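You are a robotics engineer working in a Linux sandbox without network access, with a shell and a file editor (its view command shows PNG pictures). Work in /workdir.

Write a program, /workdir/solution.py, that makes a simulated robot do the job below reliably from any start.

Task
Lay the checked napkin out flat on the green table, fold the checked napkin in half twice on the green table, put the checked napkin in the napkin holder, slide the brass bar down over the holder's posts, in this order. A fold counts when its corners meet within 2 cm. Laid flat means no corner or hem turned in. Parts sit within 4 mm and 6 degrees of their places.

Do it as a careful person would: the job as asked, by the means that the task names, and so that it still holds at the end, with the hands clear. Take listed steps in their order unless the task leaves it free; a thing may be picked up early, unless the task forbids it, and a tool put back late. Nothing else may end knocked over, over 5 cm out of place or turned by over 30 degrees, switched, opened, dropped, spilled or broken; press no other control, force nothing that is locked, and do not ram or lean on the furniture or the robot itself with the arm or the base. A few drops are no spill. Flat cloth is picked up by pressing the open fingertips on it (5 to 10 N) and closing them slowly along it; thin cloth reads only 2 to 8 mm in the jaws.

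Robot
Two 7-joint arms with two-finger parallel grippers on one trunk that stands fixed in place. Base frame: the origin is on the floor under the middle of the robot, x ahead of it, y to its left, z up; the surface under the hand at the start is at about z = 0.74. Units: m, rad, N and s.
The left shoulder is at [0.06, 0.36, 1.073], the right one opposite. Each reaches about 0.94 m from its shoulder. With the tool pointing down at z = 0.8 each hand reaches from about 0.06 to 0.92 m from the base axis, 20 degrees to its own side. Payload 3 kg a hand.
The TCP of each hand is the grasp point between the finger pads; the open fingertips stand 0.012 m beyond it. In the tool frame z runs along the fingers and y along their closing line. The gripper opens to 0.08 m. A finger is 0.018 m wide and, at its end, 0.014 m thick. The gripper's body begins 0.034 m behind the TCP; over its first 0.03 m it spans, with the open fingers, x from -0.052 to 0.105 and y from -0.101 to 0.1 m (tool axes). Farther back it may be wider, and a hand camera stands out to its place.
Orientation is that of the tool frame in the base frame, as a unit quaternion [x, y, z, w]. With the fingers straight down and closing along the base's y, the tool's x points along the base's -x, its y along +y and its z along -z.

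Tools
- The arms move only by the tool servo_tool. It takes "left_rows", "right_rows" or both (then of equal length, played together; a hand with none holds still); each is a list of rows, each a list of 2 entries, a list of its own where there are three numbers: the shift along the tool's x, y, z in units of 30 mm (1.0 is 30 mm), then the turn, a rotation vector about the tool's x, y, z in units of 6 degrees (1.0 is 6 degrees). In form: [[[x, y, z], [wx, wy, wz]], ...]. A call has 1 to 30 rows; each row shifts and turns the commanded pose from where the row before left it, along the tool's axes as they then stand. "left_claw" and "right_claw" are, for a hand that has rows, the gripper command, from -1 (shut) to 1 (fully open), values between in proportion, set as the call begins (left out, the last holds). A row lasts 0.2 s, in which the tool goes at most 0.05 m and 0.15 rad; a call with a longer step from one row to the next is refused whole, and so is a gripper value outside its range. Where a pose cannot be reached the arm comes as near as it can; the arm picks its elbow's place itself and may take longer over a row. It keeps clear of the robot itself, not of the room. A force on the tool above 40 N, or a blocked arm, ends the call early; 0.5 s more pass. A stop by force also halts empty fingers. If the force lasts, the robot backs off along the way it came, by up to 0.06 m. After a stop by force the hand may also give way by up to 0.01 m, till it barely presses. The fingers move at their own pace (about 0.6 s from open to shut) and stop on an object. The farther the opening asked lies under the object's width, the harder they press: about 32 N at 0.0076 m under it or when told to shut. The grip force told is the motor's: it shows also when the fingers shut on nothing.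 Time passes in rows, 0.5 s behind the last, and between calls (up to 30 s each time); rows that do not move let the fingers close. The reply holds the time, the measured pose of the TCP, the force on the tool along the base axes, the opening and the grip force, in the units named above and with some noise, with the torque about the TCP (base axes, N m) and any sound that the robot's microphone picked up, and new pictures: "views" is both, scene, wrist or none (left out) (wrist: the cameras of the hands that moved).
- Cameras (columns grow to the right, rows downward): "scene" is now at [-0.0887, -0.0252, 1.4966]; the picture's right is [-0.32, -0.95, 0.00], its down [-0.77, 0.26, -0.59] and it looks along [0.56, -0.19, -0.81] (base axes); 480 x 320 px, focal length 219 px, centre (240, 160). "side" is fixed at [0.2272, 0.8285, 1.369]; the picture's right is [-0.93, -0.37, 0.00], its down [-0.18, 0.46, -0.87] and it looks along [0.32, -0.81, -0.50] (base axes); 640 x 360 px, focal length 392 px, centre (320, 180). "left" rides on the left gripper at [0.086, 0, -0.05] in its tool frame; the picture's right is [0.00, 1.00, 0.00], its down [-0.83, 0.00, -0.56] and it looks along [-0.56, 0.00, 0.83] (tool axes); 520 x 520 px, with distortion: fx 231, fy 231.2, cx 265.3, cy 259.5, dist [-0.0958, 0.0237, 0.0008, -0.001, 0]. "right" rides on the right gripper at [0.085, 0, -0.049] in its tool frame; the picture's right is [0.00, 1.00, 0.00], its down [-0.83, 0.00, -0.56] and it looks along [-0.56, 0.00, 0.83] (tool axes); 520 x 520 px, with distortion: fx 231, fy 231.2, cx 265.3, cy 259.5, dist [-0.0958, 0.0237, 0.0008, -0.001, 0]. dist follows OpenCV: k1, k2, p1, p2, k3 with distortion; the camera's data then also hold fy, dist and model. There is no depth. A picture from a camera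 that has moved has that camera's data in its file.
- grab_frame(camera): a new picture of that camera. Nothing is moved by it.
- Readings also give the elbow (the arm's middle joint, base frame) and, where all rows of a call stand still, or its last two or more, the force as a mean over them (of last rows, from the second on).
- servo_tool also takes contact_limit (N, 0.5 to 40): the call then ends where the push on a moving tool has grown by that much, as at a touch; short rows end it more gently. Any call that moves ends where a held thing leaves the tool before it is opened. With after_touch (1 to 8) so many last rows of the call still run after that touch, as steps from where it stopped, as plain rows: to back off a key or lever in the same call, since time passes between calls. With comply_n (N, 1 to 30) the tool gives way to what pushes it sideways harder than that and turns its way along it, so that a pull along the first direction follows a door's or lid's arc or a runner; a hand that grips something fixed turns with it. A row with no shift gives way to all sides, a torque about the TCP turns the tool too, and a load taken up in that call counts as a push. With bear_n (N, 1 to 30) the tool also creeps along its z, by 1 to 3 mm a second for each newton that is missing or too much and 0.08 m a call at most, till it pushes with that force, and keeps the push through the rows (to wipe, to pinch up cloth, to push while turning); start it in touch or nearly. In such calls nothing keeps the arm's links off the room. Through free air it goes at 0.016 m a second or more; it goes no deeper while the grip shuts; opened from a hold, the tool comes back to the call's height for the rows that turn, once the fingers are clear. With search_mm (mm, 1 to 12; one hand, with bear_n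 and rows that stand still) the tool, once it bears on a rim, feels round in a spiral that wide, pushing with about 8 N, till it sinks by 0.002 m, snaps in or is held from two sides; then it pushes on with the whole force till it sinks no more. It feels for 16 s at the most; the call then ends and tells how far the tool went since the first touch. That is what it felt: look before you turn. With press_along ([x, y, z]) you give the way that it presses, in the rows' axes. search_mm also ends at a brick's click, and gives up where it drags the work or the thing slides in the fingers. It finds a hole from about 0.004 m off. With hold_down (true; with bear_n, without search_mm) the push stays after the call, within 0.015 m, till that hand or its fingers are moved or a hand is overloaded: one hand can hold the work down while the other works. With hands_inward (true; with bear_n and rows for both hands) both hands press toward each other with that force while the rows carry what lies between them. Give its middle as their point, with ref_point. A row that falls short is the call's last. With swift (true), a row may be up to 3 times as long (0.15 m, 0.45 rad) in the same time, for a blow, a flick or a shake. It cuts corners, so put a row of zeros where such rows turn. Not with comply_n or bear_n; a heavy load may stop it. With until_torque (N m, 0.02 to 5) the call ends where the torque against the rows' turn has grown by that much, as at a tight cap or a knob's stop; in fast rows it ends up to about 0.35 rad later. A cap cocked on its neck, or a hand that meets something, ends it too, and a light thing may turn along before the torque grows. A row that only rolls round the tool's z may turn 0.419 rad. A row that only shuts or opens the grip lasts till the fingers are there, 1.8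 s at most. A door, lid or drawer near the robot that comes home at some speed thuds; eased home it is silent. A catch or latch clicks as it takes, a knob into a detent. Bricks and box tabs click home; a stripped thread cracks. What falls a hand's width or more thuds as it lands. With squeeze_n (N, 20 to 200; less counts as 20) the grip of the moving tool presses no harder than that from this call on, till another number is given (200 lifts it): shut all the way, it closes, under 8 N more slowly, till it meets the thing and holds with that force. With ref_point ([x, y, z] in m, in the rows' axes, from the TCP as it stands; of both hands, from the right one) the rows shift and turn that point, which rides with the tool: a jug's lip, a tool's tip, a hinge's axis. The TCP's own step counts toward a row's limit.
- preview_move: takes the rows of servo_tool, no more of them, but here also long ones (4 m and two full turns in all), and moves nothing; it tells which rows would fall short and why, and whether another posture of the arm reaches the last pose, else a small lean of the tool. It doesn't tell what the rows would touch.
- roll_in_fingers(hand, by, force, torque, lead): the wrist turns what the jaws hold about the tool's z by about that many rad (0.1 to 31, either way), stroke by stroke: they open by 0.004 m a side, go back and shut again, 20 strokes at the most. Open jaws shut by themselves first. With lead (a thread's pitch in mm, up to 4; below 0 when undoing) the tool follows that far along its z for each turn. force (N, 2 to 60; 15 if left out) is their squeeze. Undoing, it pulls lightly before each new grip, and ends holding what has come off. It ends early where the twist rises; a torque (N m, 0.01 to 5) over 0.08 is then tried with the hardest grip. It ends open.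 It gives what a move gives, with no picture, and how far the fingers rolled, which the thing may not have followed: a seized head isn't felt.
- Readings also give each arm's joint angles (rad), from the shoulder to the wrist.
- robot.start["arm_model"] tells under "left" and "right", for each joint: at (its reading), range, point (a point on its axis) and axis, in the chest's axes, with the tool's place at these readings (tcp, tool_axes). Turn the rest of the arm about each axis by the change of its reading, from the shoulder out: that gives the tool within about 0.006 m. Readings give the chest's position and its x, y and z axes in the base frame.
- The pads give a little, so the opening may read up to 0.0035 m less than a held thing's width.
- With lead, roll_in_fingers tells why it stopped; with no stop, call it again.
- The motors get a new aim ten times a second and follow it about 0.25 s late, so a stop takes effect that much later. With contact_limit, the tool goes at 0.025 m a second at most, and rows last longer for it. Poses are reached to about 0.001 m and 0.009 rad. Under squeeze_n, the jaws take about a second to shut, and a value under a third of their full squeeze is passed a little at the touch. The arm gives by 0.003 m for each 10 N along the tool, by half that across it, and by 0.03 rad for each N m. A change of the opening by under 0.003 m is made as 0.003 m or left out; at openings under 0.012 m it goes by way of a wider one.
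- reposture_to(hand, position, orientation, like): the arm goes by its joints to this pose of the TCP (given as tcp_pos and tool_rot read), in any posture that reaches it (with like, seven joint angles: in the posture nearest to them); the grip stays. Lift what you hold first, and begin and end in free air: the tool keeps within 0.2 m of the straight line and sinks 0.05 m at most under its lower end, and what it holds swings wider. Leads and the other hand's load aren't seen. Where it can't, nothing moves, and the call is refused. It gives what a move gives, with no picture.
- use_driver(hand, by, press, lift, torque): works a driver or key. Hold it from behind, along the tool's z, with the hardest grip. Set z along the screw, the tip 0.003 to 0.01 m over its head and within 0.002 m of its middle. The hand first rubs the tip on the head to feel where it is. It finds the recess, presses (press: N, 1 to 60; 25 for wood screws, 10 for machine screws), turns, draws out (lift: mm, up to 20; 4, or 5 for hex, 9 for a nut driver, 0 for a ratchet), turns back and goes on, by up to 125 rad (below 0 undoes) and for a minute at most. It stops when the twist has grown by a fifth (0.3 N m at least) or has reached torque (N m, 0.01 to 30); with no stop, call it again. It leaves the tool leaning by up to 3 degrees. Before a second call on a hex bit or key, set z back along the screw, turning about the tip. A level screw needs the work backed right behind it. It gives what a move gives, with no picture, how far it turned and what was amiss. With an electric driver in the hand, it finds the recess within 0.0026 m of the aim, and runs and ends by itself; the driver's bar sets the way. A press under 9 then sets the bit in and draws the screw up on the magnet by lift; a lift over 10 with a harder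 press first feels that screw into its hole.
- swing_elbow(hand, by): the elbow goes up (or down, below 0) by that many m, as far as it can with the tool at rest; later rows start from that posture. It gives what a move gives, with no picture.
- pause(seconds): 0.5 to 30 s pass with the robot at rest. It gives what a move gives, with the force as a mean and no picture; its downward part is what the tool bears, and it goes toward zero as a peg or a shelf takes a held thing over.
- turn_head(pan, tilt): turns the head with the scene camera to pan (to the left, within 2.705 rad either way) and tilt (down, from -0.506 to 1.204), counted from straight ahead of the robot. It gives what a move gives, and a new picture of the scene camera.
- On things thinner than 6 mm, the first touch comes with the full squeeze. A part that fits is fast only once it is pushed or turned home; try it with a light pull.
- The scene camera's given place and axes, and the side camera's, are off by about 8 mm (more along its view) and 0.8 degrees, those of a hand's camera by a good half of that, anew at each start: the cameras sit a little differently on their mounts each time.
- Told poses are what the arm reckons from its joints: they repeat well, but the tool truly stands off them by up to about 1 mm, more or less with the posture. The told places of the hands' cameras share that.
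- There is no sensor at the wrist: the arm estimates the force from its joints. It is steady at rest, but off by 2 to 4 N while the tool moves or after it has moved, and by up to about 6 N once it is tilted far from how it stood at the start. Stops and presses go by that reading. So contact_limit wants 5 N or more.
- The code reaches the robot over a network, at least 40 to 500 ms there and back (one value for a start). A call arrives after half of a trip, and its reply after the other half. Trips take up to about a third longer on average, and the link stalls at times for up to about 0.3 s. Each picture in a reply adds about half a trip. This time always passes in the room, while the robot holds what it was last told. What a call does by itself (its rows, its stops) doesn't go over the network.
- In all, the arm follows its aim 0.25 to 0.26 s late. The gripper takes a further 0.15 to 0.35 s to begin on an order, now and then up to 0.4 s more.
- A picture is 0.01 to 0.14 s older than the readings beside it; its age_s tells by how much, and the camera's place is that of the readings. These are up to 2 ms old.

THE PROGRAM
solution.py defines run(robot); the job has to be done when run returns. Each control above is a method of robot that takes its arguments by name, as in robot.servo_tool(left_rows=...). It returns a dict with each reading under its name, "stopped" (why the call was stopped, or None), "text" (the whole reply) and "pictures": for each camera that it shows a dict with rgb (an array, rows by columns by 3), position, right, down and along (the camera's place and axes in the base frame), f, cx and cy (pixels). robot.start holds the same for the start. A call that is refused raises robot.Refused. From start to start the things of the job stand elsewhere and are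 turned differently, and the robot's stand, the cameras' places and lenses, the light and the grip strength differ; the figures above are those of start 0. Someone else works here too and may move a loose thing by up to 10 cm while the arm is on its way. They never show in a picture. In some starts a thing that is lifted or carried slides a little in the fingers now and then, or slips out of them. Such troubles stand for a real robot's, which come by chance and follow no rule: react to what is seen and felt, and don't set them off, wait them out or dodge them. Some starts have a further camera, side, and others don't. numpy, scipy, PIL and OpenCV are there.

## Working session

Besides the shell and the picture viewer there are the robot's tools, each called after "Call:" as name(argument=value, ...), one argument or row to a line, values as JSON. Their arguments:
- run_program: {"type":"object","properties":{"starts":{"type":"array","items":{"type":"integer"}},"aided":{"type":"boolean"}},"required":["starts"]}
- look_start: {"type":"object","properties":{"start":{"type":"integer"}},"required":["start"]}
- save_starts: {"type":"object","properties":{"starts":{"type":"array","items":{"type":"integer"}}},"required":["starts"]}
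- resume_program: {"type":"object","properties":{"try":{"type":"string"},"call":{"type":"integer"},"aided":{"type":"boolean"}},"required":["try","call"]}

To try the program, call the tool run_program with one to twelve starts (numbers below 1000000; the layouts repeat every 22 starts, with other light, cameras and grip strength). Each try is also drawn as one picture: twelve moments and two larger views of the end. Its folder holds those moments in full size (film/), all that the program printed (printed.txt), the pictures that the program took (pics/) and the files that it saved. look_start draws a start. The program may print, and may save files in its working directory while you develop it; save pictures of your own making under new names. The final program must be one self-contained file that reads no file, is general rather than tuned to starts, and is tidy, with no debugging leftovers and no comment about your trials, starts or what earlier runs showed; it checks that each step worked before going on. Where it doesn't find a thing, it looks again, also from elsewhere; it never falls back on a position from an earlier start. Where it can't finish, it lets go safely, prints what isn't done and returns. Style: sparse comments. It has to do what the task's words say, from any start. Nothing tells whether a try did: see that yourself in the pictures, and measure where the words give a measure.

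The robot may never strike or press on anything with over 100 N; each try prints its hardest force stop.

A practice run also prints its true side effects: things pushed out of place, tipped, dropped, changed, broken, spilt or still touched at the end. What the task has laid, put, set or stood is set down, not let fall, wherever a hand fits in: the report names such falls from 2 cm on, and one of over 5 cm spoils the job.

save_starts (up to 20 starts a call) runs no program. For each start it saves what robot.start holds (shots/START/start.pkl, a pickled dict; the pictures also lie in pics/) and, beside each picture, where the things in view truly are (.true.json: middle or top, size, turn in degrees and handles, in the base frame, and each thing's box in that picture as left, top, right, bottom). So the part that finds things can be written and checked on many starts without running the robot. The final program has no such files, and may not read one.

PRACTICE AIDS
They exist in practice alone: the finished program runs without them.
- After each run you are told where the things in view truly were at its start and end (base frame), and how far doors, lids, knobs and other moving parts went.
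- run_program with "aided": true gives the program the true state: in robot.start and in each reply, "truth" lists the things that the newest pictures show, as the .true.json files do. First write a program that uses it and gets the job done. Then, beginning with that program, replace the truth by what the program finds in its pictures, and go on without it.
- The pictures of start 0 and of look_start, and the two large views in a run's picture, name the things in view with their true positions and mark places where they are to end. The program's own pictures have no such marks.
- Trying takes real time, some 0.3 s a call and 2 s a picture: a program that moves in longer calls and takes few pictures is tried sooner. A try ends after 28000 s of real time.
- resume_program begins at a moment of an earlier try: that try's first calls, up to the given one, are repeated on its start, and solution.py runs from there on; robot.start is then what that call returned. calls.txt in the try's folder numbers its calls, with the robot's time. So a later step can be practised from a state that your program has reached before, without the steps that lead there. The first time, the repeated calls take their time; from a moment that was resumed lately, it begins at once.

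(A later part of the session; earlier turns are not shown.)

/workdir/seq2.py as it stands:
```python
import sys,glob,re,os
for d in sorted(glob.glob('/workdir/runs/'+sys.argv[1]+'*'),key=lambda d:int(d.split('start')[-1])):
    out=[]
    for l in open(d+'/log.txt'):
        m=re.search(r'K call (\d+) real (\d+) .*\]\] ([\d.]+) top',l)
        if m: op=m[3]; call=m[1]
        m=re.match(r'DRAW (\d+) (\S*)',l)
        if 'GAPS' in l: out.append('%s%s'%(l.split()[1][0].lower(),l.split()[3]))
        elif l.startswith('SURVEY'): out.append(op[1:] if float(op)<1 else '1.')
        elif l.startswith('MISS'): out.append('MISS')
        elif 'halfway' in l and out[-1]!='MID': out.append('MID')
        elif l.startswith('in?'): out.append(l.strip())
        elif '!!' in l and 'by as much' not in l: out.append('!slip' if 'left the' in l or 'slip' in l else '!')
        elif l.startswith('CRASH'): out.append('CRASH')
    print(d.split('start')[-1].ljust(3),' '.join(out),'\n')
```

```bash
cd /workdir; cp -r src src_128; python3 seq2.py 128 | cut -c1-500; grep -h "TRIAL" runs/128_start*/log.txt | sort -k2,2n -s | cut -c1-150; grep -c "SPOILT" runs/128_start*/log.txt | tr '\n' ' '; grep -h "CRASH\|Error\|UNREACH\|leant" runs/128_start*/log.txt | cut -c1-150 | sort | uniq -c
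```

```text
0   .22 .4 .49 .49 .51 .51 .52 .7 .96 .97 .97 MID f14 .48 .47 .46 .53 .57 .61 .89 .94 .68 .92 .96 .36 .43 .43 .34 .32 .37 .36 .29 .38 .29 .38 .31 .33 

1   .25 .36 .45 ! ! .43 ! ! .82 .73 .92 .99 MID f7 ! ! ! ! .51 .34 .39 .41 !slip ! ! ! .32 .36 .37 ! ! .78 .68 .88 .94 ! ! .82 .72 .65 .78 .88 !slip MISS .88 ! ! ! ! ! ! .82 .67 .92 .97 .97 MID f6 .48 .44 .44 .5 !slip ! ! .38 

12  .26 .4 .33 .48 .3 .29 .38 .35 .43 .29 .47 .42 .41 .31 .44 .57 MISS .58 .69 .89 ! .91 .91 .79 .71 .65 .58 .75 .9 .85 .94 .48 MISS .5 .42 ! ! .45 .72 .72 .96 .97 .96 .74 .98 .98 .97 .47 .5 

13  .25 .36 .42 ! ! ! ! ! ! .44 .84 .77 .85 .94 ! .83 .73 .99 .99 MID f8 ! ! ! ! .48 .4 .45 .5 .45 .39 .33 .32 .38 .35 .25 MISS .24 .33 .35 .36 ! ! .34 .3 

14  .29 .37 .36 .32 .34 ! ! ! ! MISS .36 ! .23 .35 .45 ! ! ! ! .43 .69 .77 .66 .87 .92 .92 .77 .71 .66 MISS .63 .63 .83 ! .84 .39 .4 MISS .38 .3 .35 .4 .7 .64 ! ! .66 .43 .23 .23 .32 .29 .24 

15  .29 .36 .41 .41 .61 .68 MISS .68 .65 ! ! ! .82 .86 .86 .65 .87 .88 ! ! ! ! ! ! ! ! MISS .87 .71 .97 .97 MID ! ! ! .81 .71 .79 .76 .99 MID f6 !slip !slip .51 .33 .42 ! ! ! ! .42 .39 .55 MISS .55 MISS .56 .59 .42 ! ! .39 .48 .49 .34 .44 .29 

16  .22 .53 .52 .48 .46 .46 .22 .22 .44 .42 .42 .46 ! .39 ! ! .29 .39 .45 .46 ! ! ! .79 .67 ! .61 .62 .87 ! .92 .92 .82 .77 .83 .93 .4 .27 .34 .26 .28 .33 .52 .66 .82 .88 .88 .75 .82 .74 

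17  .28 .47 .56 ! ! ! .52 .43 .41 .44 .42 ! .32 .28 .42 .41 .35 .33 .33 ! .42 ! ! .38 .64 .78 .79 .8 .85 ! .9 .85 .77 .87 .91 MISS .86 MISS .86 MISS .85 MISS .84 .53 .53 .62 .91 .96 MID f21 .49 ! ! ! ! .47 .44 

18  .27 .54 .25 .28 .29 .3 .33 .3 .29 .34 ! ! .32 .36 .37 .68 .74 .95 MID f18 .5 .29 .43 .47 .46 ! .47 .3 .34 .34 .28 .27 .25 .25 

19  .28 .37 .41 .41 ! ! .36 .49 .49 .39 .53 .33 .4 .29 .3 ! .33 ! ! ! .35 .46 ! ! ! ! .44 .55 .31 .34 .46 .46 .71 .69 .68 .8 .66 .7 .77 .99 .99 .99 MID f17 ! ! ! ! .49 

20  .23 .35 .32 ! ! ! ! .61 .56 .58 MISS .57 .42 .47 .67 .79 .98 MID f13 ! .51 .31 .33 .31 .31 .35 .35 .48 .4 .75 .73 ! .74 MISS .76 .42 .46 ! ! .47 .55 .49 .53 

21  .21 .34 .32 ! .63 .74 .86 .93 ! ! ! .89 .75 .88 .98 MID .53 .38 .38 .32 .38 .6 .59 .74 .95 MID f17 ! ! ! ! .5 .31 .32 .38 .36 ! .26 .31 .34 .73 .76 .92 .98 MID f15 ! ! ! ! .5 

TRIAL 0 1 gap 2.5 [[2, 25, 1], [-3, 25, 3]] [[62, 17, 20], [57, 23, 29]] inner 52
TRIAL 1 0 gap 10.1 [[-1, 31, 1], [-9, 16, 1]] [[14, 36, 1], [44, 12, 31]] inner 52
TRIAL 1 0 gap 11.9 [[7, 18, 8], [4, 23, 11]] [[35, 21, 3], [63, 18, 55]] inner 52
TRIAL 1 1 gap 2.3 [[1, 23, 1], [2, 21, 1]] [[64, 20, 21], [57, 17, 25]] inner 52
TRIAL 2 1 gap 3.1 [[5, 22, 6], [8, 19, 4]] [[53, 7, 66], [54, 9, 48]] inner 51
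TRIAL 2 0 gap 2.8 [[8, 21, 1], [8, 25, 13]] [[69, 19, 40], [68, 23, 61]] inner 51
TRIAL 2 1 gap 4.4 [[5, 22, 3], [7, 22, 2]] [[44, 17, 49], [54, 11, 46]] inner 51
TRIAL 3 1 gap 3.6 [[3, 25, 1], [3, 17, 1]] [[54, 26, 42], [54, 20, 39]] inner 51
TRIAL 3 1 gap 6.7 [[0, 23, 2], [9, 34, 1]] [[48, 22, 35], [51, 28, 70]] inner 51
TRIAL 4 0 gap 3.2 [[0, 23, 5], [13, 24, 3]] [[78, 23, 26], [80, 23, 21]] inner 71
TRIAL 5 0 gap 12.6 [[11, 22, 3], [3, 22, 11]] [[76, 24, 8], [79, 22, 20]] inner 71
TRIAL 5 1 gap 9.5 [[5, 21, 8], [11, 20, 7]] [[77, 25, 29], [75, 23, 25]] inner 71
TRIAL 6 0 gap 2.0 [[4, 26, 1], [7, 28, 1]] [[43, 22, 36], [7, 28, 1]] inner 37
TRIAL 6 1 gap 4.0 [[1, 26, 1], [0, 8, 1]] [[45, 22, 42], [54, 19, 38]] inner 37
TRIAL 6 1 gap 4.0 [[-2, 24, 1], [4, 29, 1]] [[53, 25, 39], [45, 25, 44]] inner 37
TRIAL 6 0 gap 3.0 [[10, 27, 1], [6, 32, 2]] [[54, 19, 43], [46, 21, 57]] inner 37
TRIAL 7 1 gap 2.8 [[2, 23, 3], [7, 23, 1]] [[78, 21, 40], [78, 12, 41]] inner 72
runs/128_start0/log.txt:4 runs/128_start1/log.txt:6 runs/128_start12/log.txt:0 runs/128_start13/log.txt:4 runs/128_start14/log.txt:0 runs/128_start15/log.txt:2 runs/128_start16/log.txt:0 runs/128_start17/log.txt:0 runs/128_start18/log.txt:2 runs/128_start19/log.txt:0 runs/128_start20/log.txt:3 runs/128_start21/log.txt:2       1    !! 277 servo_tool 497.3 the left forearm leant on something, up to 15 N / stopped in row 25 (left hand): the arm was blocked (forearm on something 
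      1    !! 278 servo_tool 498.2 the left forearm leant on something, up to 24 N / stopped in row 1 (left hand): the arm was blocked (forearm on something o
      1    !! 279 servo_tool 500.3 the left forearm leant on something, up to 18 N
      1    !! 294 servo_tool 562.1 the left forearm leant on something, up to 38 N / stopped in row 25 (left hand): the arm was blocked (forearm on something 
      1    !! 295 servo_tool 563.1 the left forearm leant on something, up to 42 N / stopped in row 1 (left hand): the arm was blocked (forearm on something o
      1    !! 296 servo_tool 565.0 the left forearm leant on something, up to 12 N
      1    !! 614 servo_tool 1231.2 the left forearm leant on something, up to 33 N / stopped in row 26 (left hand): the arm was blocked; the commanded pose i
      1    !! 615 servo_tool 1232.3 the left forearm leant on something, up to 22 N / stopped in row 1 (left hand): the arm was blocked (forearm on something 
      1    !! 616 servo_tool 1234.8 the left forearm leant on something, up to 10 N
      1    !! 617 servo_tool 1237.1 the left forearm leant on something, up to 6 N
      1    !! 73 servo_tool 165.4 the left forearm leant on something, up to 13 N / stopped in row 25 (left hand): the arm was blocked (forearm on something o
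      1    !! 74 servo_tool 166.7 the left forearm leant on something, up to 21 N
      1    !! 75 servo_tool 168.6 the left forearm leant on something, up to 22 N
      1    !! 76 servo_tool 170.5 the left forearm leant on something, up to 10 N
      1    !! 83 servo_tool 161.6 the left forearm leant on something, up to 5 N / stopped in row 25 (left hand): the force on the tool passed its limit at 40
```

```bash
cd /workdir && wc -l src/*.py && cat mk.py && cat src/base.py src/hands.py
```

```text
  175 src/base.py
  428 src/cloth.py
    5 src/guard.py
   31 src/hands.py
  298 src/job.py
  127 src/parts.py
  132 src/shape.py
  167 src/station.py
  114 src/vis.py
    3 src/x1.py
   67 src/x2.py
   36 src/x3.py
   34 src/x4.py
   20 src/xgrip.py
   58 src/xlib.py
   45 src/xpinch.py
 1740 total
# mk.py [final | key=value ...]
import sys,re,py_compile
final=sys.argv[1:]==['final']
parts=['base','vis','shape','hands','parts']+([] if final else ['xlib'])+['station','cloth','job']
out=[]
for p in parts:
    for l in open(f'/workdir/src/{p}.py'):
        if final and '#dev=' in l: l=re.match(' *',l).group()+l.split('#dev=')[1]
        elif final and '#dev' in l: continue
        out.append(l)
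s=''.join(out)
if not final:
    for a in sys.argv[1:]:
        if '=' in a: s+='DEV.update(%s)\n'%a
        else: s+=open(f'/workdir/src/{a}.py').read()
open('/workdir/solution.py','w').write(s); py_compile.compile('/workdir/solution.py',doraise=True)
import contextlib
import itertools

import cv2
import numpy as np
from scipy import ndimage, optimize
from scipy.spatial.transform import Rotation as Rot

TABLE = 0.74
HANDS = ("left", "right")
SHOULDER = {"left": np.array([0.06, 0.36]), "right": np.array([0.06, -0.36])}
SHOULDER_HEIGHT = 1.073
WRIST_MIDDLE = {"left": -45.0, "right": 45.0}
DOWN = Rot.from_quat([0, 1, 0, 0])
UP = np.array([0, 0, 1.0])
X, Y = np.eye(2)


def unit(v):
    return np.asarray(v, float) / max(np.linalg.norm(v), 1e-9)


def norm(v):
    return float(np.linalg.norm(v))


def heading(v):
    return float(np.degrees(np.arctan2(v[1], v[0])))


def towards(degrees):
    return np.array([np.cos(np.radians(degrees)), np.sin(np.radians(degrees))])


def wrap(degrees, period=360):
    return (degrees + period / 2) % period - period / 2


def left_of(v):
    return np.array([-v[1], v[0]])


def cross(a, b):
    return a[..., 0] * b[..., 1] - a[..., 1] * b[..., 0]


def xyz(xy, z):
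    return np.array([xy[0], xy[1], z], float)


def tipped(lean=(0, 0)):
    """The turn that leans hanging fingers' tips along this level vector, by its length in degrees."""
    return Rot.from_rotvec([lean[1], -lean[0], 0], degrees=True)


def tool(yaw=0.0, lean=(0, 0)):
    """Fingers down, turned by yaw and then leant."""
    return tipped(lean) * Rot.from_euler("z", yaw, degrees=True) * DOWN


def yaw_lean(rot):
    z = rot.apply(UP)
    lean = unit(z[:2]) * np.degrees(np.arccos(np.clip(-z[2], -1, 1)))
    upright = tipped(-lean) * rot
    return heading(-upright.apply([1, 0, 0])), lean


def wrist_yaw(hand, xy, yaw):
    """The value of yaw, modulo 360, that lies within the last joint's travel at this place."""
    middle = heading(xy[:2] - SHOULDER[hand]) + WRIST_MIDDLE[hand]
    return middle + wrap(yaw - middle)


class Bot:
    def __init__(self, robot):
        self.robot = robot
        self.s = dict(robot.start)
        self.mount = {hand: np.zeros(6) for hand in HANDS}

    def call(self, name, **args):
        reply = getattr(self.robot, name)(**args)
        self.s.update(reply)
        return reply

    def pos(self, hand):
        return np.array(self.s[hand + "_tcp_pos"], float)

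    def rot(self, hand):
        return Rot.from_quat(self.s[hand + "_tool_rot"])

    def tips(self, hand):
        return self.pos(hand) + self.rot(hand).apply(0.012 * UP)

    def roll(self, hand):
        return self.rot(hand).apply([0, 1, 0])[2]

    def gap(self, hand):
        return self.s[hand + "_finger_gap"]

    def force(self, hand):
        return np.array(self.s[hand + "_contact_force"], float)

    def rows(self, hand, poses, scale=1):
        p, r = self.pos(hand), self.rot(hand)
        rows = []
        for q, s in poses:
            shift, turn = r.inv().apply(q - p), (r.inv() * s).as_rotvec()
            shift *= min(1, 0.0495 * scale / max(norm(shift), 1e-9))
            turn *= min(1, 0.148 * scale / max(norm(turn), 1e-9))
            rows.append([(shift / 0.03).tolist(), (turn / np.radians(6)).tolist()])
            p, r = p + r.apply(shift), r * Rot.from_rotvec(turn)
        return rows

    def paths(self, goals, step, turn):
        """Poses, equally many for each hand, through its list of (position, rotation), where None keeps what was."""
        legs = {}
        for hand, way in goals.items():
            p, r = self.pos(hand), self.rot(hand)
            legs[hand] = []
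            for q, s in way if isinstance(way, list) else [way]:
                q, s = p if q is None else np.array(q, float), r if s is None else s
                (yaw0, lean0), (yaw1, lean1) = yaw_lean(r), yaw_lean(s)
                spin = wrist_yaw(hand, q, yaw1) - wrist_yaw(hand, p, yaw0)
                legs[hand].append((np.r_[p, yaw0, lean0], np.r_[q - p, spin, lean1 - lean0]))
                p, r = q, s
        paths = {hand: [] for hand in goals}
        for leg in zip(*legs.values()):
            n = int(np.ceil(max(max(norm(d[:3]) / step, norm(d[3:]) / turn, 1) for _, d in leg)))
            for hand, (a, d) in zip(goals, leg):
                paths[hand] += [(v[:3], tool(v[3], v[4:])) for v in a + np.outer(np.arange(1, n + 1) / n, d)]
        return paths

    def move(self, goals, step=0.045, turn=8.0, **args):
        """Tells whether all hands arrived."""
        paths = self.paths(goals, step, turn)
        for i in range(0, max(map(len, paths.values())), 30):
            reply = self.call("servo_tool", **{h + "_rows": self.rows(h, p[i:i + 30]) for h, p in paths.items()}, **args)
            if reply["stopped"] or any(norm(self.pos(h) - p[i:i + 30][-1][0]) > 0.015 for h, p in paths.items()):
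                return False
        return True

    def can(self, goals):
        """Tells, without moving, whether all hands would arrive."""
        rows = {hand + "_rows": self.rows(hand, path[:30], 20) for hand, path in self.paths(goals, 0.15, 30).items()}
        try:
            reply = self.robot.preview_move(**rows)
        except self.robot.Refused:
            return False
        if "fall short" in reply["text"]: log('   PREVIEW', reply["text"][:130])  #dev
        return "fall short" not in reply["text"]

    def reposture(self, hand, p, rot):
        """Goes to this pose by the joints, with the elbow up."""
        out, sense = heading(p[:2] - SHOULDER[hand]), 1 if hand == "right" else -1
        like = np.radians([sense * out, 0, 0, 115, 0, 65, sense * (out - wrist_yaw(hand, p, yaw_lean(rot)[0]))])
        try:
            self.call("reposture_to", hand=hand, position=list(p), orientation=rot.as_quat().tolist(), like=like.tolist())
        except self.robot.Refused:
            return False
        return True

    def shift(self, hands, *shifts, **args):
        """Moves the hands alike through these shifts from where they are."""
        return self.move({hand: [(self.pos(hand) + shift, None) for shift in shifts] for hand in hands}, **args)

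    def jaws(self, hands, opening):
        return self.call("servo_tool", **{hand + "_rows": [[[0, 0, 0], [0, 0, 0]]] for hand in hands}, **claws(hands, opening))

    def view(self, hand):
        pic = self.call("grab_frame", camera=hand)["pictures"][hand]
        return View(pic, self.pos(hand), self.rot(hand), self.gap(hand)).adjust(self.mount[hand])


def claws(hands, opening):
    return {hand + "_claw": float(np.clip(opening / 0.04 - 1, -1, 1)) for hand in hands}


def comfortable(hand, p, yaw):
    """The yaw nearest to this one that leaves the last joint some room at p."""
    middle = heading(p[:2] - SHOULDER[hand]) + WRIST_MIDDLE[hand]
    return middle + float(np.clip(wrap(yaw - middle), -138, 138))


def either_way(hand, p, closing):
    """Of the two yaws that close the jaws along this heading, the one that is easier on the wrist."""
    middle = heading(p[:2] - SHOULDER[hand]) + WRIST_MIDDLE[hand]
    return middle + wrap(closing - 90 - middle, 180)


def stance(hand, p, yaw, partner=None):
    """The rotation at p with this yaw. The wrist leans away from a partner hand, and as far as the arm's span asks."""
    wanted = 0 if partner is None else 17 * np.sign((partner[:2] - p[:2]) @ towards(yaw))
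    degrees = np.array(sorted(range(-50, 51), key=abs))
    leans = np.r_[np.outer(wanted + degrees[:55], towards(yaw)), np.outer(degrees, unit(p[:2] - SHOULDER[hand]))]
    angles = np.radians(np.linalg.norm(leans, axis=1))
    fingers = np.c_[np.radians(leans) * np.sinc(angles / np.pi)[:, None], -np.cos(angles)]
    shoulder = xyz(SHOULDER[hand], SHOULDER_HEIGHT) - p
    spans = np.hypot(np.linalg.norm(np.cross(fingers, shoulder), axis=1) - 0.088, fingers @ shoulder + 0.207)
    possible = (spans > 0.245) & (spans < 0.686)
    return tool(yaw, leans[possible.argmax() if possible.any() else -1])


def tip_at(xy, z, rot):
    """The TCP's place when the middle of the fingertips' lowest edge is at this place."""
    along, side = rot.apply(UP), rot.apply([1, 0, 0])
    return xyz(xy, z) - 0.012 * along + UP * 0.009 * abs(side[2])
```

```bash
cd /workdir && cat src/cloth.py
```

```text
class Cloth(Station):
    """The ways to handle cloth. Grips give, for each hand, the fingertips' place and the rotation."""

    def __init__(self, robot):
        super().__init__(robot)
        self.missed, self.unloaded = [], {}

    def grip(self, hand, xy, yaw, partner=None, slide=0):
        """The grip at this place, or None if the hand can't set both fingertips down there and then slide so far."""
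        rot = stance(hand, xyz(xy, self.surface(xy) + 0.012), yaw, partner)
        if xy[0] < self.front + 0.02 or abs(rot.apply([0, 1, 0])[2]) > 0.03 or norm(yaw_lean(rot)[1]) > 28:
            return None
        return (np.array(xy), rot) if self.is_clear([(tip_at(p, self.surface(xy), rot), rot) for p in (xy, xy + slide)]) else None

    def single_grip(self, xy, closing, hand="right"):
        yaw = either_way(hand, xy, closing)
        return self.grip(hand, xy, yaw) or self.grip(hand, xy, comfortable(hand, xy, yaw + 180))

    def double_grip(self, ends, shape=None, slide=0, slack=0):
        """Grips at both ends that close across the line between them, within slack degrees, with the cameras facing apart
        where they can. Given the outline, they may shift a little to get a hold."""
        chord = heading(ends[1] - ends[0])
        if not -135 < chord < -20 or norm(ends[1] - SHOULDER["right"]) < 0.39:
            return None
        grips = {}
        for hand, end, other, yaws in zip(HANDS, ends, ends[::-1], ((chord, chord - 180), (chord + 180, chord))):
            for yaw in (comfortable(hand, end, yaw + off) for off in sorted(range(-slack, slack + 1, 15), key=abs) for yaw in yaws):
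                if not grips.get(hand) and abs(wrap(yaw - chord, 180)) < slack + 5 and self.grip(hand, end, yaw, other, slide):
                    grips[hand] = self.grip(hand, shape.bite(end, yaw + 90) if shape else end, yaw, other)
            if not grips.get(hand):
                return None
        return grips if not shape or norm(grips["left"][0] - grips["right"][0]) > 0.16 else None

    def over(self, grips, *heights):
        return {hand: [(tip_at(xy, self.surface(xy) + z, rot), rot) for z in heights] for hand, (xy, rot) in grips.items()}

    def approach(self, grips):
        return self.arcs({hand: way[0] for hand, way in self.over(grips, 0.06).items()})

    def reachable(self, grips):
        return bool(grips) and self.fits({hand: self.approach(grips)[hand] + way for hand, way in self.over(grips, 0.004).items()})

    def touch(self, grips, opening, force):
        arrived = self.bot.move(self.approach(grips), **claws(grips, opening))
        if arrived:
            self.bot.move(self.over(grips, 0.02, 0.011), step=0.03)
            self.press(grips, force)
        return arrived

    def press(self, grips, force):
        """Sets the fingertips on the cloth with this force."""
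        bot = self.bot
        bot.move(self.over(grips, 0.0075))
        self.unloaded = {hand: bot.roll(hand) for hand in grips}
        bot.move({hand: (bot.pos(hand) - (0.005 + 0.00025 * force) * UP, None) for hand in grips}, step=0.003)
        self.balance(grips, force, 7)

    def balance(self, hands, force, tries):
        """Makes each hand press with this force, and rolls it until both its fingers bear alike."""
        bot = self.bot
        _, rolls = 0, {}  #dev
        for _ in range(tries):
            rolls = {hand: bot.roll(hand) - self.unloaded[hand] for hand in hands}
            if all(abs(force - bot.force(hand)[2]) < 1 + 0.1 * force and abs(rolls[hand]) < 0.0012 for hand in hands):
                break
            self.unloaded = {hand: bot.roll(hand) for hand in hands}
            bot.move({hand: (bot.pos(hand) + self.sink(hand, force), bot.rot(hand) * Rot.from_rotvec([-rolls[hand], 0, 0]))
                      for hand in hands}, step=0.002)
        st(bot, 'touch%d %s %s' % (_, *(np.array([1000 * x for x in v]).round(0) for v in (map(bot.roll, hands), rolls.values()))))  #dev

    def holds(self, hands, least=0.0008):
        return all(self.bot.gap(hand) > least for hand in hands)

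    def pinch(self, grips, gaps=(BITE,), force=12, anchor=(0, 0), least=0.0008):
        """Gathers cloth between the fingertips, closing through these gaps, and lifts it a little.
        With an anchor, a level direction, the finger on that side stays put while the other one comes to it."""
        bot, anchor = self.bot, xyz(anchor, 0)
        if not self.touch(grips, gaps[0], force):
            self.missed += [xy for xy, _ in grips.values()]
            return False
        for wider, gap in zip(gaps, [*gaps[1:], 0]):
            shifts = np.outer((0.3, 0.7, 1, 1) if anchor.any() else [0], anchor) * (wider - max(gap, 0.004)) / 2
            if not bot.shift(grips, *shifts, **claws(grips, gap)):
                bot.move({hand: (bot.pos(hand) + self.sink(hand, force), None) for hand in grips})
            if gap:
                self.balance(grips, force, DEV.get('bal', 3))
            DEV['each'](bot, gap)  #dev
        for _ in range(3):
            if any(bot.gap(hand) > 0.008 for hand in grips):
                bot.jaws(grips, 0)
        st(bot, 'shut')  #dev
        held = self.holds(grips, least)
        bot.shift(grips, held * (0.03 * UP + 0.02 * anchor), step=0.01)
        st(bot, 'lift')  #dev
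        if held and self.holds(grips):
            self.missed = []
            return True
        log('MISS')  #dev
        self.missed += [xy for hand, (xy, _) in grips.items() if not self.holds([hand], least)]
        bot.move(self.over(grips, 0.006), step=0.01)
        self.let_go(grips, gaps[0])
        return False

    def let_go(self, hands, opening=0.07, away=(0, 0)):
        self.bot.jaws(hands, opening)
        self.bot.shift(hands, xyz(away, 0) * 0.015 + 0.01 * UP, xyz(away, 0) * 0.03 + 0.05 * UP, step=0.02)

    def stroke(self, grips, opening, shift, turn=0):
        """Presses the fingertips on the cloth and slides it over the table."""
        bot = self.bot
        if self.touch(grips, opening, 10):
            self.napkin = self.napkin + shift / 2
            goals = {hand: (bot.pos(hand) + xyz(shift, 0), level(turn) * bot.rot(hand)) for hand in grips}
            if not bot.move(goals, step=0.02, turn=6):
                bot.move({hand: [(xyz(bot.pos(hand), p[2] + 0.001), None), (p + 0.001 * UP, rot)] for hand, (p, rot) in goals.items()},
                         step=0.012, turn=4)
            st(bot, 'stroked')  #dev
            DEV['at']('stroked')  #dev
            bot.shift(grips, 0.05 * UP, step=0.025)

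    def sink(self, hand, force):
        """The shift that makes the hand press with this force."""
        return -np.clip(0.00025 * (force - self.bot.force(hand)[2]), -0.004, 0.004) * UP

    def smooth(self, grips, way):
        """Sets the shut fingertips down and opens them: one holds the cloth, while the other strokes it this way."""
        bot = self.bot
        grips = {hand: (xy, tipped(2 * way) * rot) for hand, (xy, rot) in grips.items()}
        if not bot.move(self.approach(grips), **claws(grips, 0.004)):
            return
        bot.move(self.over(grips, 0.02, 0.012), step=0.012)
        self.press(grips, 6)
        for opening in np.linspace(0.004, 0.08, 5)[1:]:
            bot.move({hand: [(bot.pos(hand) + self.sink(hand, 6) + xyz(0.0095 * part * way, 0), None) for part in (0.3, 0.7, 1, 1)]
                      for hand in grips}, **claws(grips, opening))
        st(self.bot, 'smoothed')  #dev
        bot.shift(grips, 0.05 * UP)

    def chord(self):
        return (self.bot.tips("right") - self.bot.tips("left"))[:2]

    def abreast(self, stations):
        """Ways for both hands through stations: the left fingertips' place and height, and the heading to the right ones."""
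        ways = {hand: [] for hand in HANDS}
        for left, z, across in stations:
            ends = left, left + norm(self.chord()) * towards(across)
            for hand, xy, other in zip(HANDS, ends, ends[::-1]):
                yaw = yaw_lean(self.bot.rot(hand))[0] + across - heading(self.chord())
                rot = stance(hand, xyz(xy, TABLE + z + 0.012), comfortable(hand, xy, yaw), other)
                ways[hand].append((tip_at(xy, TABLE + z, rot), rot))
        return ways

    def carry(self, stations, step):
        return self.bot.move(self.abreast(stations), step=step)

    def lay(self, ways, step):
        """Goes down these ways; after a stop it still goes on to their ends, so that nothing is let go from high up."""
        if not self.bot.move(ways, step=step):
            self.bot.move({hand: way[-1] for hand, way in ways.items()}, step=step)
        st(self.bot, 'laid')  #dev

    def first_fitting(self, plans):
        """The first of these lists of stations that both hands can go through, or else the last, which is the most modest."""
        return next((stations for stations in plans if self.fits(self.abreast(stations))), plans[-1])


class Flattening(Cloth):
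    """Opens the napkin step by step: by one tip while no hem shows, then by the ends of a hem."""

    def __init__(self, robot):
        super().__init__(robot)
        self.moves_left = 80
        self.moves_left = DEV['moves']  #dev
        self.shape, self.released, self.trailing = None, [], np.zeros(2)

    def doubt(self, xy):
        return sum(norm(xy - other) < 0.015 for other in self.missed)

    def corners(self, shape):
        """Near left, near right, far right and far left."""
        return shape.corners(-U - W)

    def best_tip(self, hand, shape, tips):
        """The most promising grip for this hand alone, with the score of its tip, or None."""
        options = []
        middle = [dict(at=shape.centre - 0.045 * towards(a), inward=towards(a), score=-1) for a in (0, 45, 90, 135)]
        for tip in tips + middle:
            closing = heading(tip["inward"])
            grip = self.single_grip(shape.bite(tip["at"] + 0.045 * tip["inward"], closing), closing, hand)
            if grip:
                cramped = max(0.43 - norm(grip[0] - SHOULDER[hand]), 0)
                worth = tip["score"] + 3 * norm(tip["at"] - shape.centre) - 0.5 * self.doubt(grip[0]) - 5 * cramped
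                options.append((worth - 0.7 * tip.get("held", 0), grip, tip["score"]))
        return max(options, key=lambda option: option[0])[1:] if options else None

    def trail(self, shape, tips):
        """Lifts the napkin by one tip and lays it down trailing, with its lowest corner on the track.
        What only the left hand reaches, it brings to the track."""
        bot, way, tail = self.bot, towards(-68), self.track(0.19, 0.015)
        hand = "right" if self.best_tip("right", shape, tips) else "left"
        if not self.best_tip(hand, shape, tips):
            raise Failed("the napkin lies out of reach")
        grip, score = self.best_tip(hand, shape, tips)
        draw(shape, tips, 'trail', [grip[0]])  #dev
        self.go(self.alone(hand))
        if not self.pinch({hand: grip}):
            return
        stations = ((-0.12, 0.47), (0.01, 0.37), (0.26, 0.09), (0.35, 0.03), (0.39, 0.017))
        stations = stations if hand == "right" else ((-0.05, 0.47), (0.04, 0.35), (0.04, 0.04))
        poses = [(p, stance(hand, p, 25 if hand == "right" else ACROSS)) for p in (xyz(tail + s * way, TABLE + z) for s, z in stations)]
        bot.move({hand: [(bot.pos(hand) + (0.2 if shape.centre[1] < tail[1] else 0.35) * UP, None), poses[0]]})
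        self.lay({hand: poses[1:]}, 0.035)
        self.released, self.trailing = [(bot.pos(hand)[:2], score)], np.zeros(2)
        self.let_go([hand], away=way)
        self.napkin = tail + 0.2 * way

    def pairs(self, shape, tips, insets, diagonals=False):
        """Ways to hold the napkin in two hands, the most promising first; insets are the grips' distances from a hem."""
        offers = []
        for a, b, odds in shape.hems(tips):
            along = unit(b["at"] - a["at"])
            odds -= (1.5 if shape.share > 0.6 else 0.5) * (left_of(along) @ self.trailing)
            offers.append((a, b, odds, [(0.024, inset) for inset in insets]))
        for a, b in itertools.combinations(tips if diagonals else [], 2):
            if norm(b["at"] - a["at"]) > 0.32:
                offers.append((a, b, 2 * (a["score"] + b["score"]) + 10 * min(norm(b["at"] - a["at"]), 0.4) - 7.5, [(0.04, 0)]))
        pairs = []
        for a, b, odds, places in sorted(offers, key=lambda offer: -offer[2])[:8]:
            along = unit(b["at"] - a["at"])
            for short, inset in places:
                ends = [(tip["at"] + short * sense * along + inset * left_of(along), tip["score"]) for tip, sense in ((a, 1), (b, -1))]
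                ends, scores = zip(*sorted(ends, key=lambda end: end[0] @ towards(-75)))
                grips = self.double_grip(ends, shape, slack=30)
                if grips:
                    odds -= 1.5 * sum(self.doubt(xy) for xy, _ in grips.values())
                    break
            pairs.append(dict(odds=odds, ends=ends, scores=scores, grips=grips, hem=inset > 0, body=np.sign((ends[1] - ends[0]) @ along)))
        return sorted(pairs, key=lambda pair: -pair["odds"] - 1.2 * bool(pair["grips"]))

    def raise_taut(self, height, most):
        """Lifts what both hands hold and draws the right hand away until it is taut."""
        bot, left, clear = self.bot, self.bot.tips("left")[:2], self.track(0.2, 0)
        self.carry([(left + 0.3 * (clear - left), 0.4 * height, heading(self.chord())), (clear, height, ACROSS)], 0.045)
        out = xyz(unit(self.chord()), 0)
        if most > norm(self.chord()) and self.holds(HANDS):
            if not bot.shift(["right"], out * (most - norm(self.chord())), step=0.01, contact_limit=6):
                bot.shift(["right"], -0.01 * out)
        log('   span %.3f' % norm(self.chord()))  #dev

    def spread(self, pair, opened, body):
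        """Hangs the napkin between both hands and lays it down, trailing toward the far end (body 1) or the near end (-1)."""
        draw(self.shape, self.shape.tips(), ('diag' if not pair['hem'] else 'near' if pair['body'] > 0 else 'far') + ('O' if opened else 'F' if body != pair['body'] else '') + '%.1f' % pair['odds'], [g[0] for g in pair['grips'].values()])  #dev
        if not self.pinch(pair["grips"], (0.045 if opened else BITE,)):
            return False
        height = 0.29 if opened else 0.35
        self.raise_taut(height, 0.32 if opened else 0.41)
        way = ((0, height), (0.025, height - 0.035), (height - 0.08, 0.085))
        way += ((0.305, 0.06), (0.275, 0.013)) if opened else ((0.35, 0.04), (0.41, 0.025), (0.44, 0.008))
        spans = (0.01, 0.44), (0.01, 0.42), (0.04, 0.44), (0.01, 0.39), (0.05, 0.41), (0.09, 0.38)
        plans = [[(self.track(np.interp(s, (0, 0.44), span[::-1] if body > 0 else span), across), z, ACROSS) for s, z in way]
                 for span in spans for across in (0.04, 0.055, 0.024)]
        stations = self.first_fitting(plans)
        log('   stations', stations[0][0], stations[-1][0])  #dev
        self.carry(stations[:1], 0.035)
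        DEV['at']('hang')  #dev
        self.lay(self.abreast(stations[1:]), 0.025)
        DEV['at']('laid')  #dev
        self.released = [(self.bot.pos(hand)[:2], score) for hand, score in zip(HANDS, pair["scores"])]
        self.let_go(HANDS, 0.06, away=body * U if opened else -body * U)
        self.trailing = body * U
        self.napkin = stations[-1][0] + 0.14 * W + 0.08 * body * U
        return True

    def on_hem(self, way, *shares):
        """Places at these shares of the length, from the left, of the hem that lies this way along the track."""
        corners = self.corners(self.shape)
        left, right = corners[:2] if way @ U < 0 else corners[:1:-1]
        return [self.shape.inside(left + share * (right - left), -way, 0) for share in shares]

    def drag(self, way):
        """Draws a hem on with both hands, if they reach."""
        ends = [xy + 0.005 * way for xy in self.on_hem(way, 0.11, 0.83)]
        for length, aside in ((0.11, 0), (0.11, 0.02), (0.095, 0), (0.095, 0.02), (0.095, 0.035), (0.08, 0.02)):
            shift = length * way - aside * W
            goals = self.double_grip([xy + shift for xy in ends], slide=-shift, slack=15)
            grips = goals and {hand: (xy - shift, rot) for hand, (xy, rot) in goals.items()}
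            if self.reachable(goals) and self.reachable(grips):
                draw(self.shape, [], 'drag', ends); log('   drag', length, aside)  #dev
                self.stroke(grips, 0.004, shift)
                return True
        return False

    def pull(self, xy, shift, closing, opening):
        """Draws the napkin on with the right hand alone, if it reaches."""
        grip = self.single_grip(xy, closing)
        draw(self.shape, [], 'pull', [xy, xy + shift])  #dev
        if grip and self.single_grip(xy + shift, closing):
            self.go(self.alone("right"))
            self.stroke({"right": grip}, opening, shift)

    def brush(self):
        """Strokes the blunt corners outward, which opens those that are turned over on top."""
        shape = self.shape
        for corner, sharp in zip(shape.box(), shape.sharp(shape.box(), 0.035)):
            out = unit(corner - shape.box().mean(0))
            edge = shape.inside(corner, -out, 0)
            grip = self.single_grip(edge - (min(norm(corner - edge), 0.04) + 0.025) * out, heading(out))
            if not sharp and grip and self.single_grip(grip[0] + 0.04 * out, heading(out)):
                draw(shape, shape.tips(), 'brush', [grip[0]])  #dev
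                self.smooth({"right": grip}, out)

    def even_out(self):
        """The moves after spreading: the leading hem is drawn on, which pulls out the pleat that the grips have left,
        and the trailing hem is drawn back."""
        way, self.released = -self.trailing, []
        if self.shape.share < 0.62:
            return
        if not self.drag(way):
            self.pull(self.on_hem(way, 0.1)[0] + 0.005 * way, 0.1 * way, heading(way), 0.004)
            yield
            left, right = self.on_hem(way, 0.1, 0.9)
            self.pull(right + 0.005 * way, np.clip((left - right) @ way, 0.04, 0.12) * way, heading(way), 0.004)
        yield
        if self.shape.share > 0.85:
            self.pull(self.on_hem(-way, 0.5)[0] + 0.002 * way, -0.06 * way, ACROSS, 0.08)
            yield
        if self.shape.share > 0.9 and not all(self.shape.sharp(self.corners(self.shape))):
            self.brush()
            yield

    def turn_over(self):
        """Lays the napkin on its other face, so that what was tucked under comes on top."""
        for pair in self.pairs(self.shape, self.shape.tips(), [0.04])[:3]:
            if self.reachable(pair["grips"]):
                return self.spread(pair, False, -pair["body"])
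        return False

    def fetch(self, shape, pair):
        """Draws the napkin over the table by one end of the pair, until both hands can reach the pair."""
        for distance, i, turn in itertools.product(np.arange(0.04, 0.3, 0.03), (0, 1), (0, -20, 20, -40, 40, -60, 60, -80, 80)):
            xy, other = pair["ends"][i], pair["ends"][1 - i]
            out, axle = heading(xy - shape.centre), xy + 1.33 * (shape.centre - xy)
            goal = xy + distance * towards(out + turn)
            swing = wrap(heading(goal - axle) - out)
            follower = goal + norm(other - xy) * towards(heading(other - xy) + swing)
            if not (-0.01 < (goal - self.near) @ W < 0.04 and 0.05 < (goal - self.near) @ U < 0.36
                    and -115 < heading(follower - goal) < -35 and self.double_grip([goal, follower])):
                continue
            closing = heading(other - xy) + 90
            grip = self.single_grip(shape.bite(xy, closing), closing)
            if not grip or self.doubt(grip[0]):
                continue
            draw(shape, [], 'fetch%.1f' % pair['odds'], [*pair['ends'], goal])  #dev
            if self.pinch({"right": grip}):
                rot = tool(comfortable("right", goal, yaw_lean(grip[1])[0] + swing))
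                self.lay(self.over({"right": (goal, rot)}, 0.015, 0.006), 0.02)
                self.released, self.trailing = [(goal, pair["scores"][i])], np.zeros(2)
                self.let_go(["right"], away=unit(goal - axle))
                self.napkin = shape.centre + goal - xy
            return True
        return False

    def is_unfolded(self, shape):
        """Tells whether all checks show along all four hems."""
        corners, counts = self.corners(shape), []
        for a, b in zip(corners, np.roll(corners, -1, 0)):
            along = unit(b - a)
            counts.append(shape.halfway(*(shape.inside(p + 0.03 * left_of(along), way, 0) for p, way in ((a, along), (b, -along))))[1])
        log('   counts', np.array(counts))  #dev
        return min(counts) > SIDE / CHECK - 0.5

    def is_flat(self, shape):
        corners = self.corners(shape)
        sides = np.linalg.norm(corners - np.roll(corners, 1, 0), axis=1)
        diagonals = np.linalg.norm(corners[:2] - corners[2:], axis=1)
        if shape.share > 0.9: log('flat?', sides, diagonals, '%.3f' % shape.share, shape.sharp(corners))  #dev
        return shape.share > 0.965 and sides.min() > 0.305 and diagonals.min() > 0.441 and all(shape.sharp(corners)) and self.is_unfolded(shape)

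    def moves(self):
        """Makes one move each time it is resumed; self.shape is the outline at that time."""
        stale, best, flawed = 0, 0, 0
        while True:
            shape, tips = self.shape, self.shape.tips()
            for xy, score in self.released if tips else ():
                tip = min(tips, key=lambda tip: norm(tip["at"] - xy) - 0.3 * norm(tip["at"] - shape.centre))
                tip.update(score=max(tip["score"], 0.8 * score), held=True)
            if shape.share > best + 0.08:
                stale, best = min(stale, 1), shape.share
            opened, spread = shape.share > 0.55, False
            least = (-3.5 if stale < 7 and flawed < 2 else 9) if opened else (-3, -2.5, -1.5, 0, 9)[min(stale, 4)]
            for pair in self.pairs(shape, tips, (0.057, 0.07, 0.04) if opened else (0.04,), not stale and shape.share < 0.62)[:5]:
                log('pair %.1f' % pair['odds'], pair['hem'], pair['body'], *pair['ends'], bool(pair['grips']))  #dev
                if pair["odds"] < least:
                    continue
                if self.reachable(pair["grips"]):
                    opened &= pair["hem"]
                    spread = self.spread(pair, opened, pair["body"] if opened else -1)
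                elif pair["odds"] < -1 or not self.fetch(shape, pair):
                    continue
                stale += 1
                break
            else:
                self.trail(shape, tips)
                stale, best, flawed = 0, 0, 0
            yield
            if spread and opened:
                yield from self.even_out()
                flawed += self.shape.share > 0.88
                if self.shape.share > 0.88 and flawed == 1 and self.turn_over():
                    yield

    def flatten(self, usable):
        """Goes on until the napkin lies flat and usable gives something for its outline, which is then returned."""
        moves = self.moves()
        while True:
            self.shape = self.survey()
            log('SURVEY', self.moves_left, 'share %.3f' % self.shape.share)  #dev
            result = self.is_flat(self.shape) and usable(self.shape)
            if result:
                draw(self.shape, self.shape.tips(), 'FLAT')  #dev
                return result
            if not self.moves_left or time.time() - T0 > DEV['real']: draw(self.shape, self.shape.tips(), 'end'); self.moves_left = 0  #dev
            if self.moves_left <= 0:
                raise Failed("the napkin did not come to lie flat")
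            self.moves_left -= 1
            next(moves)
```

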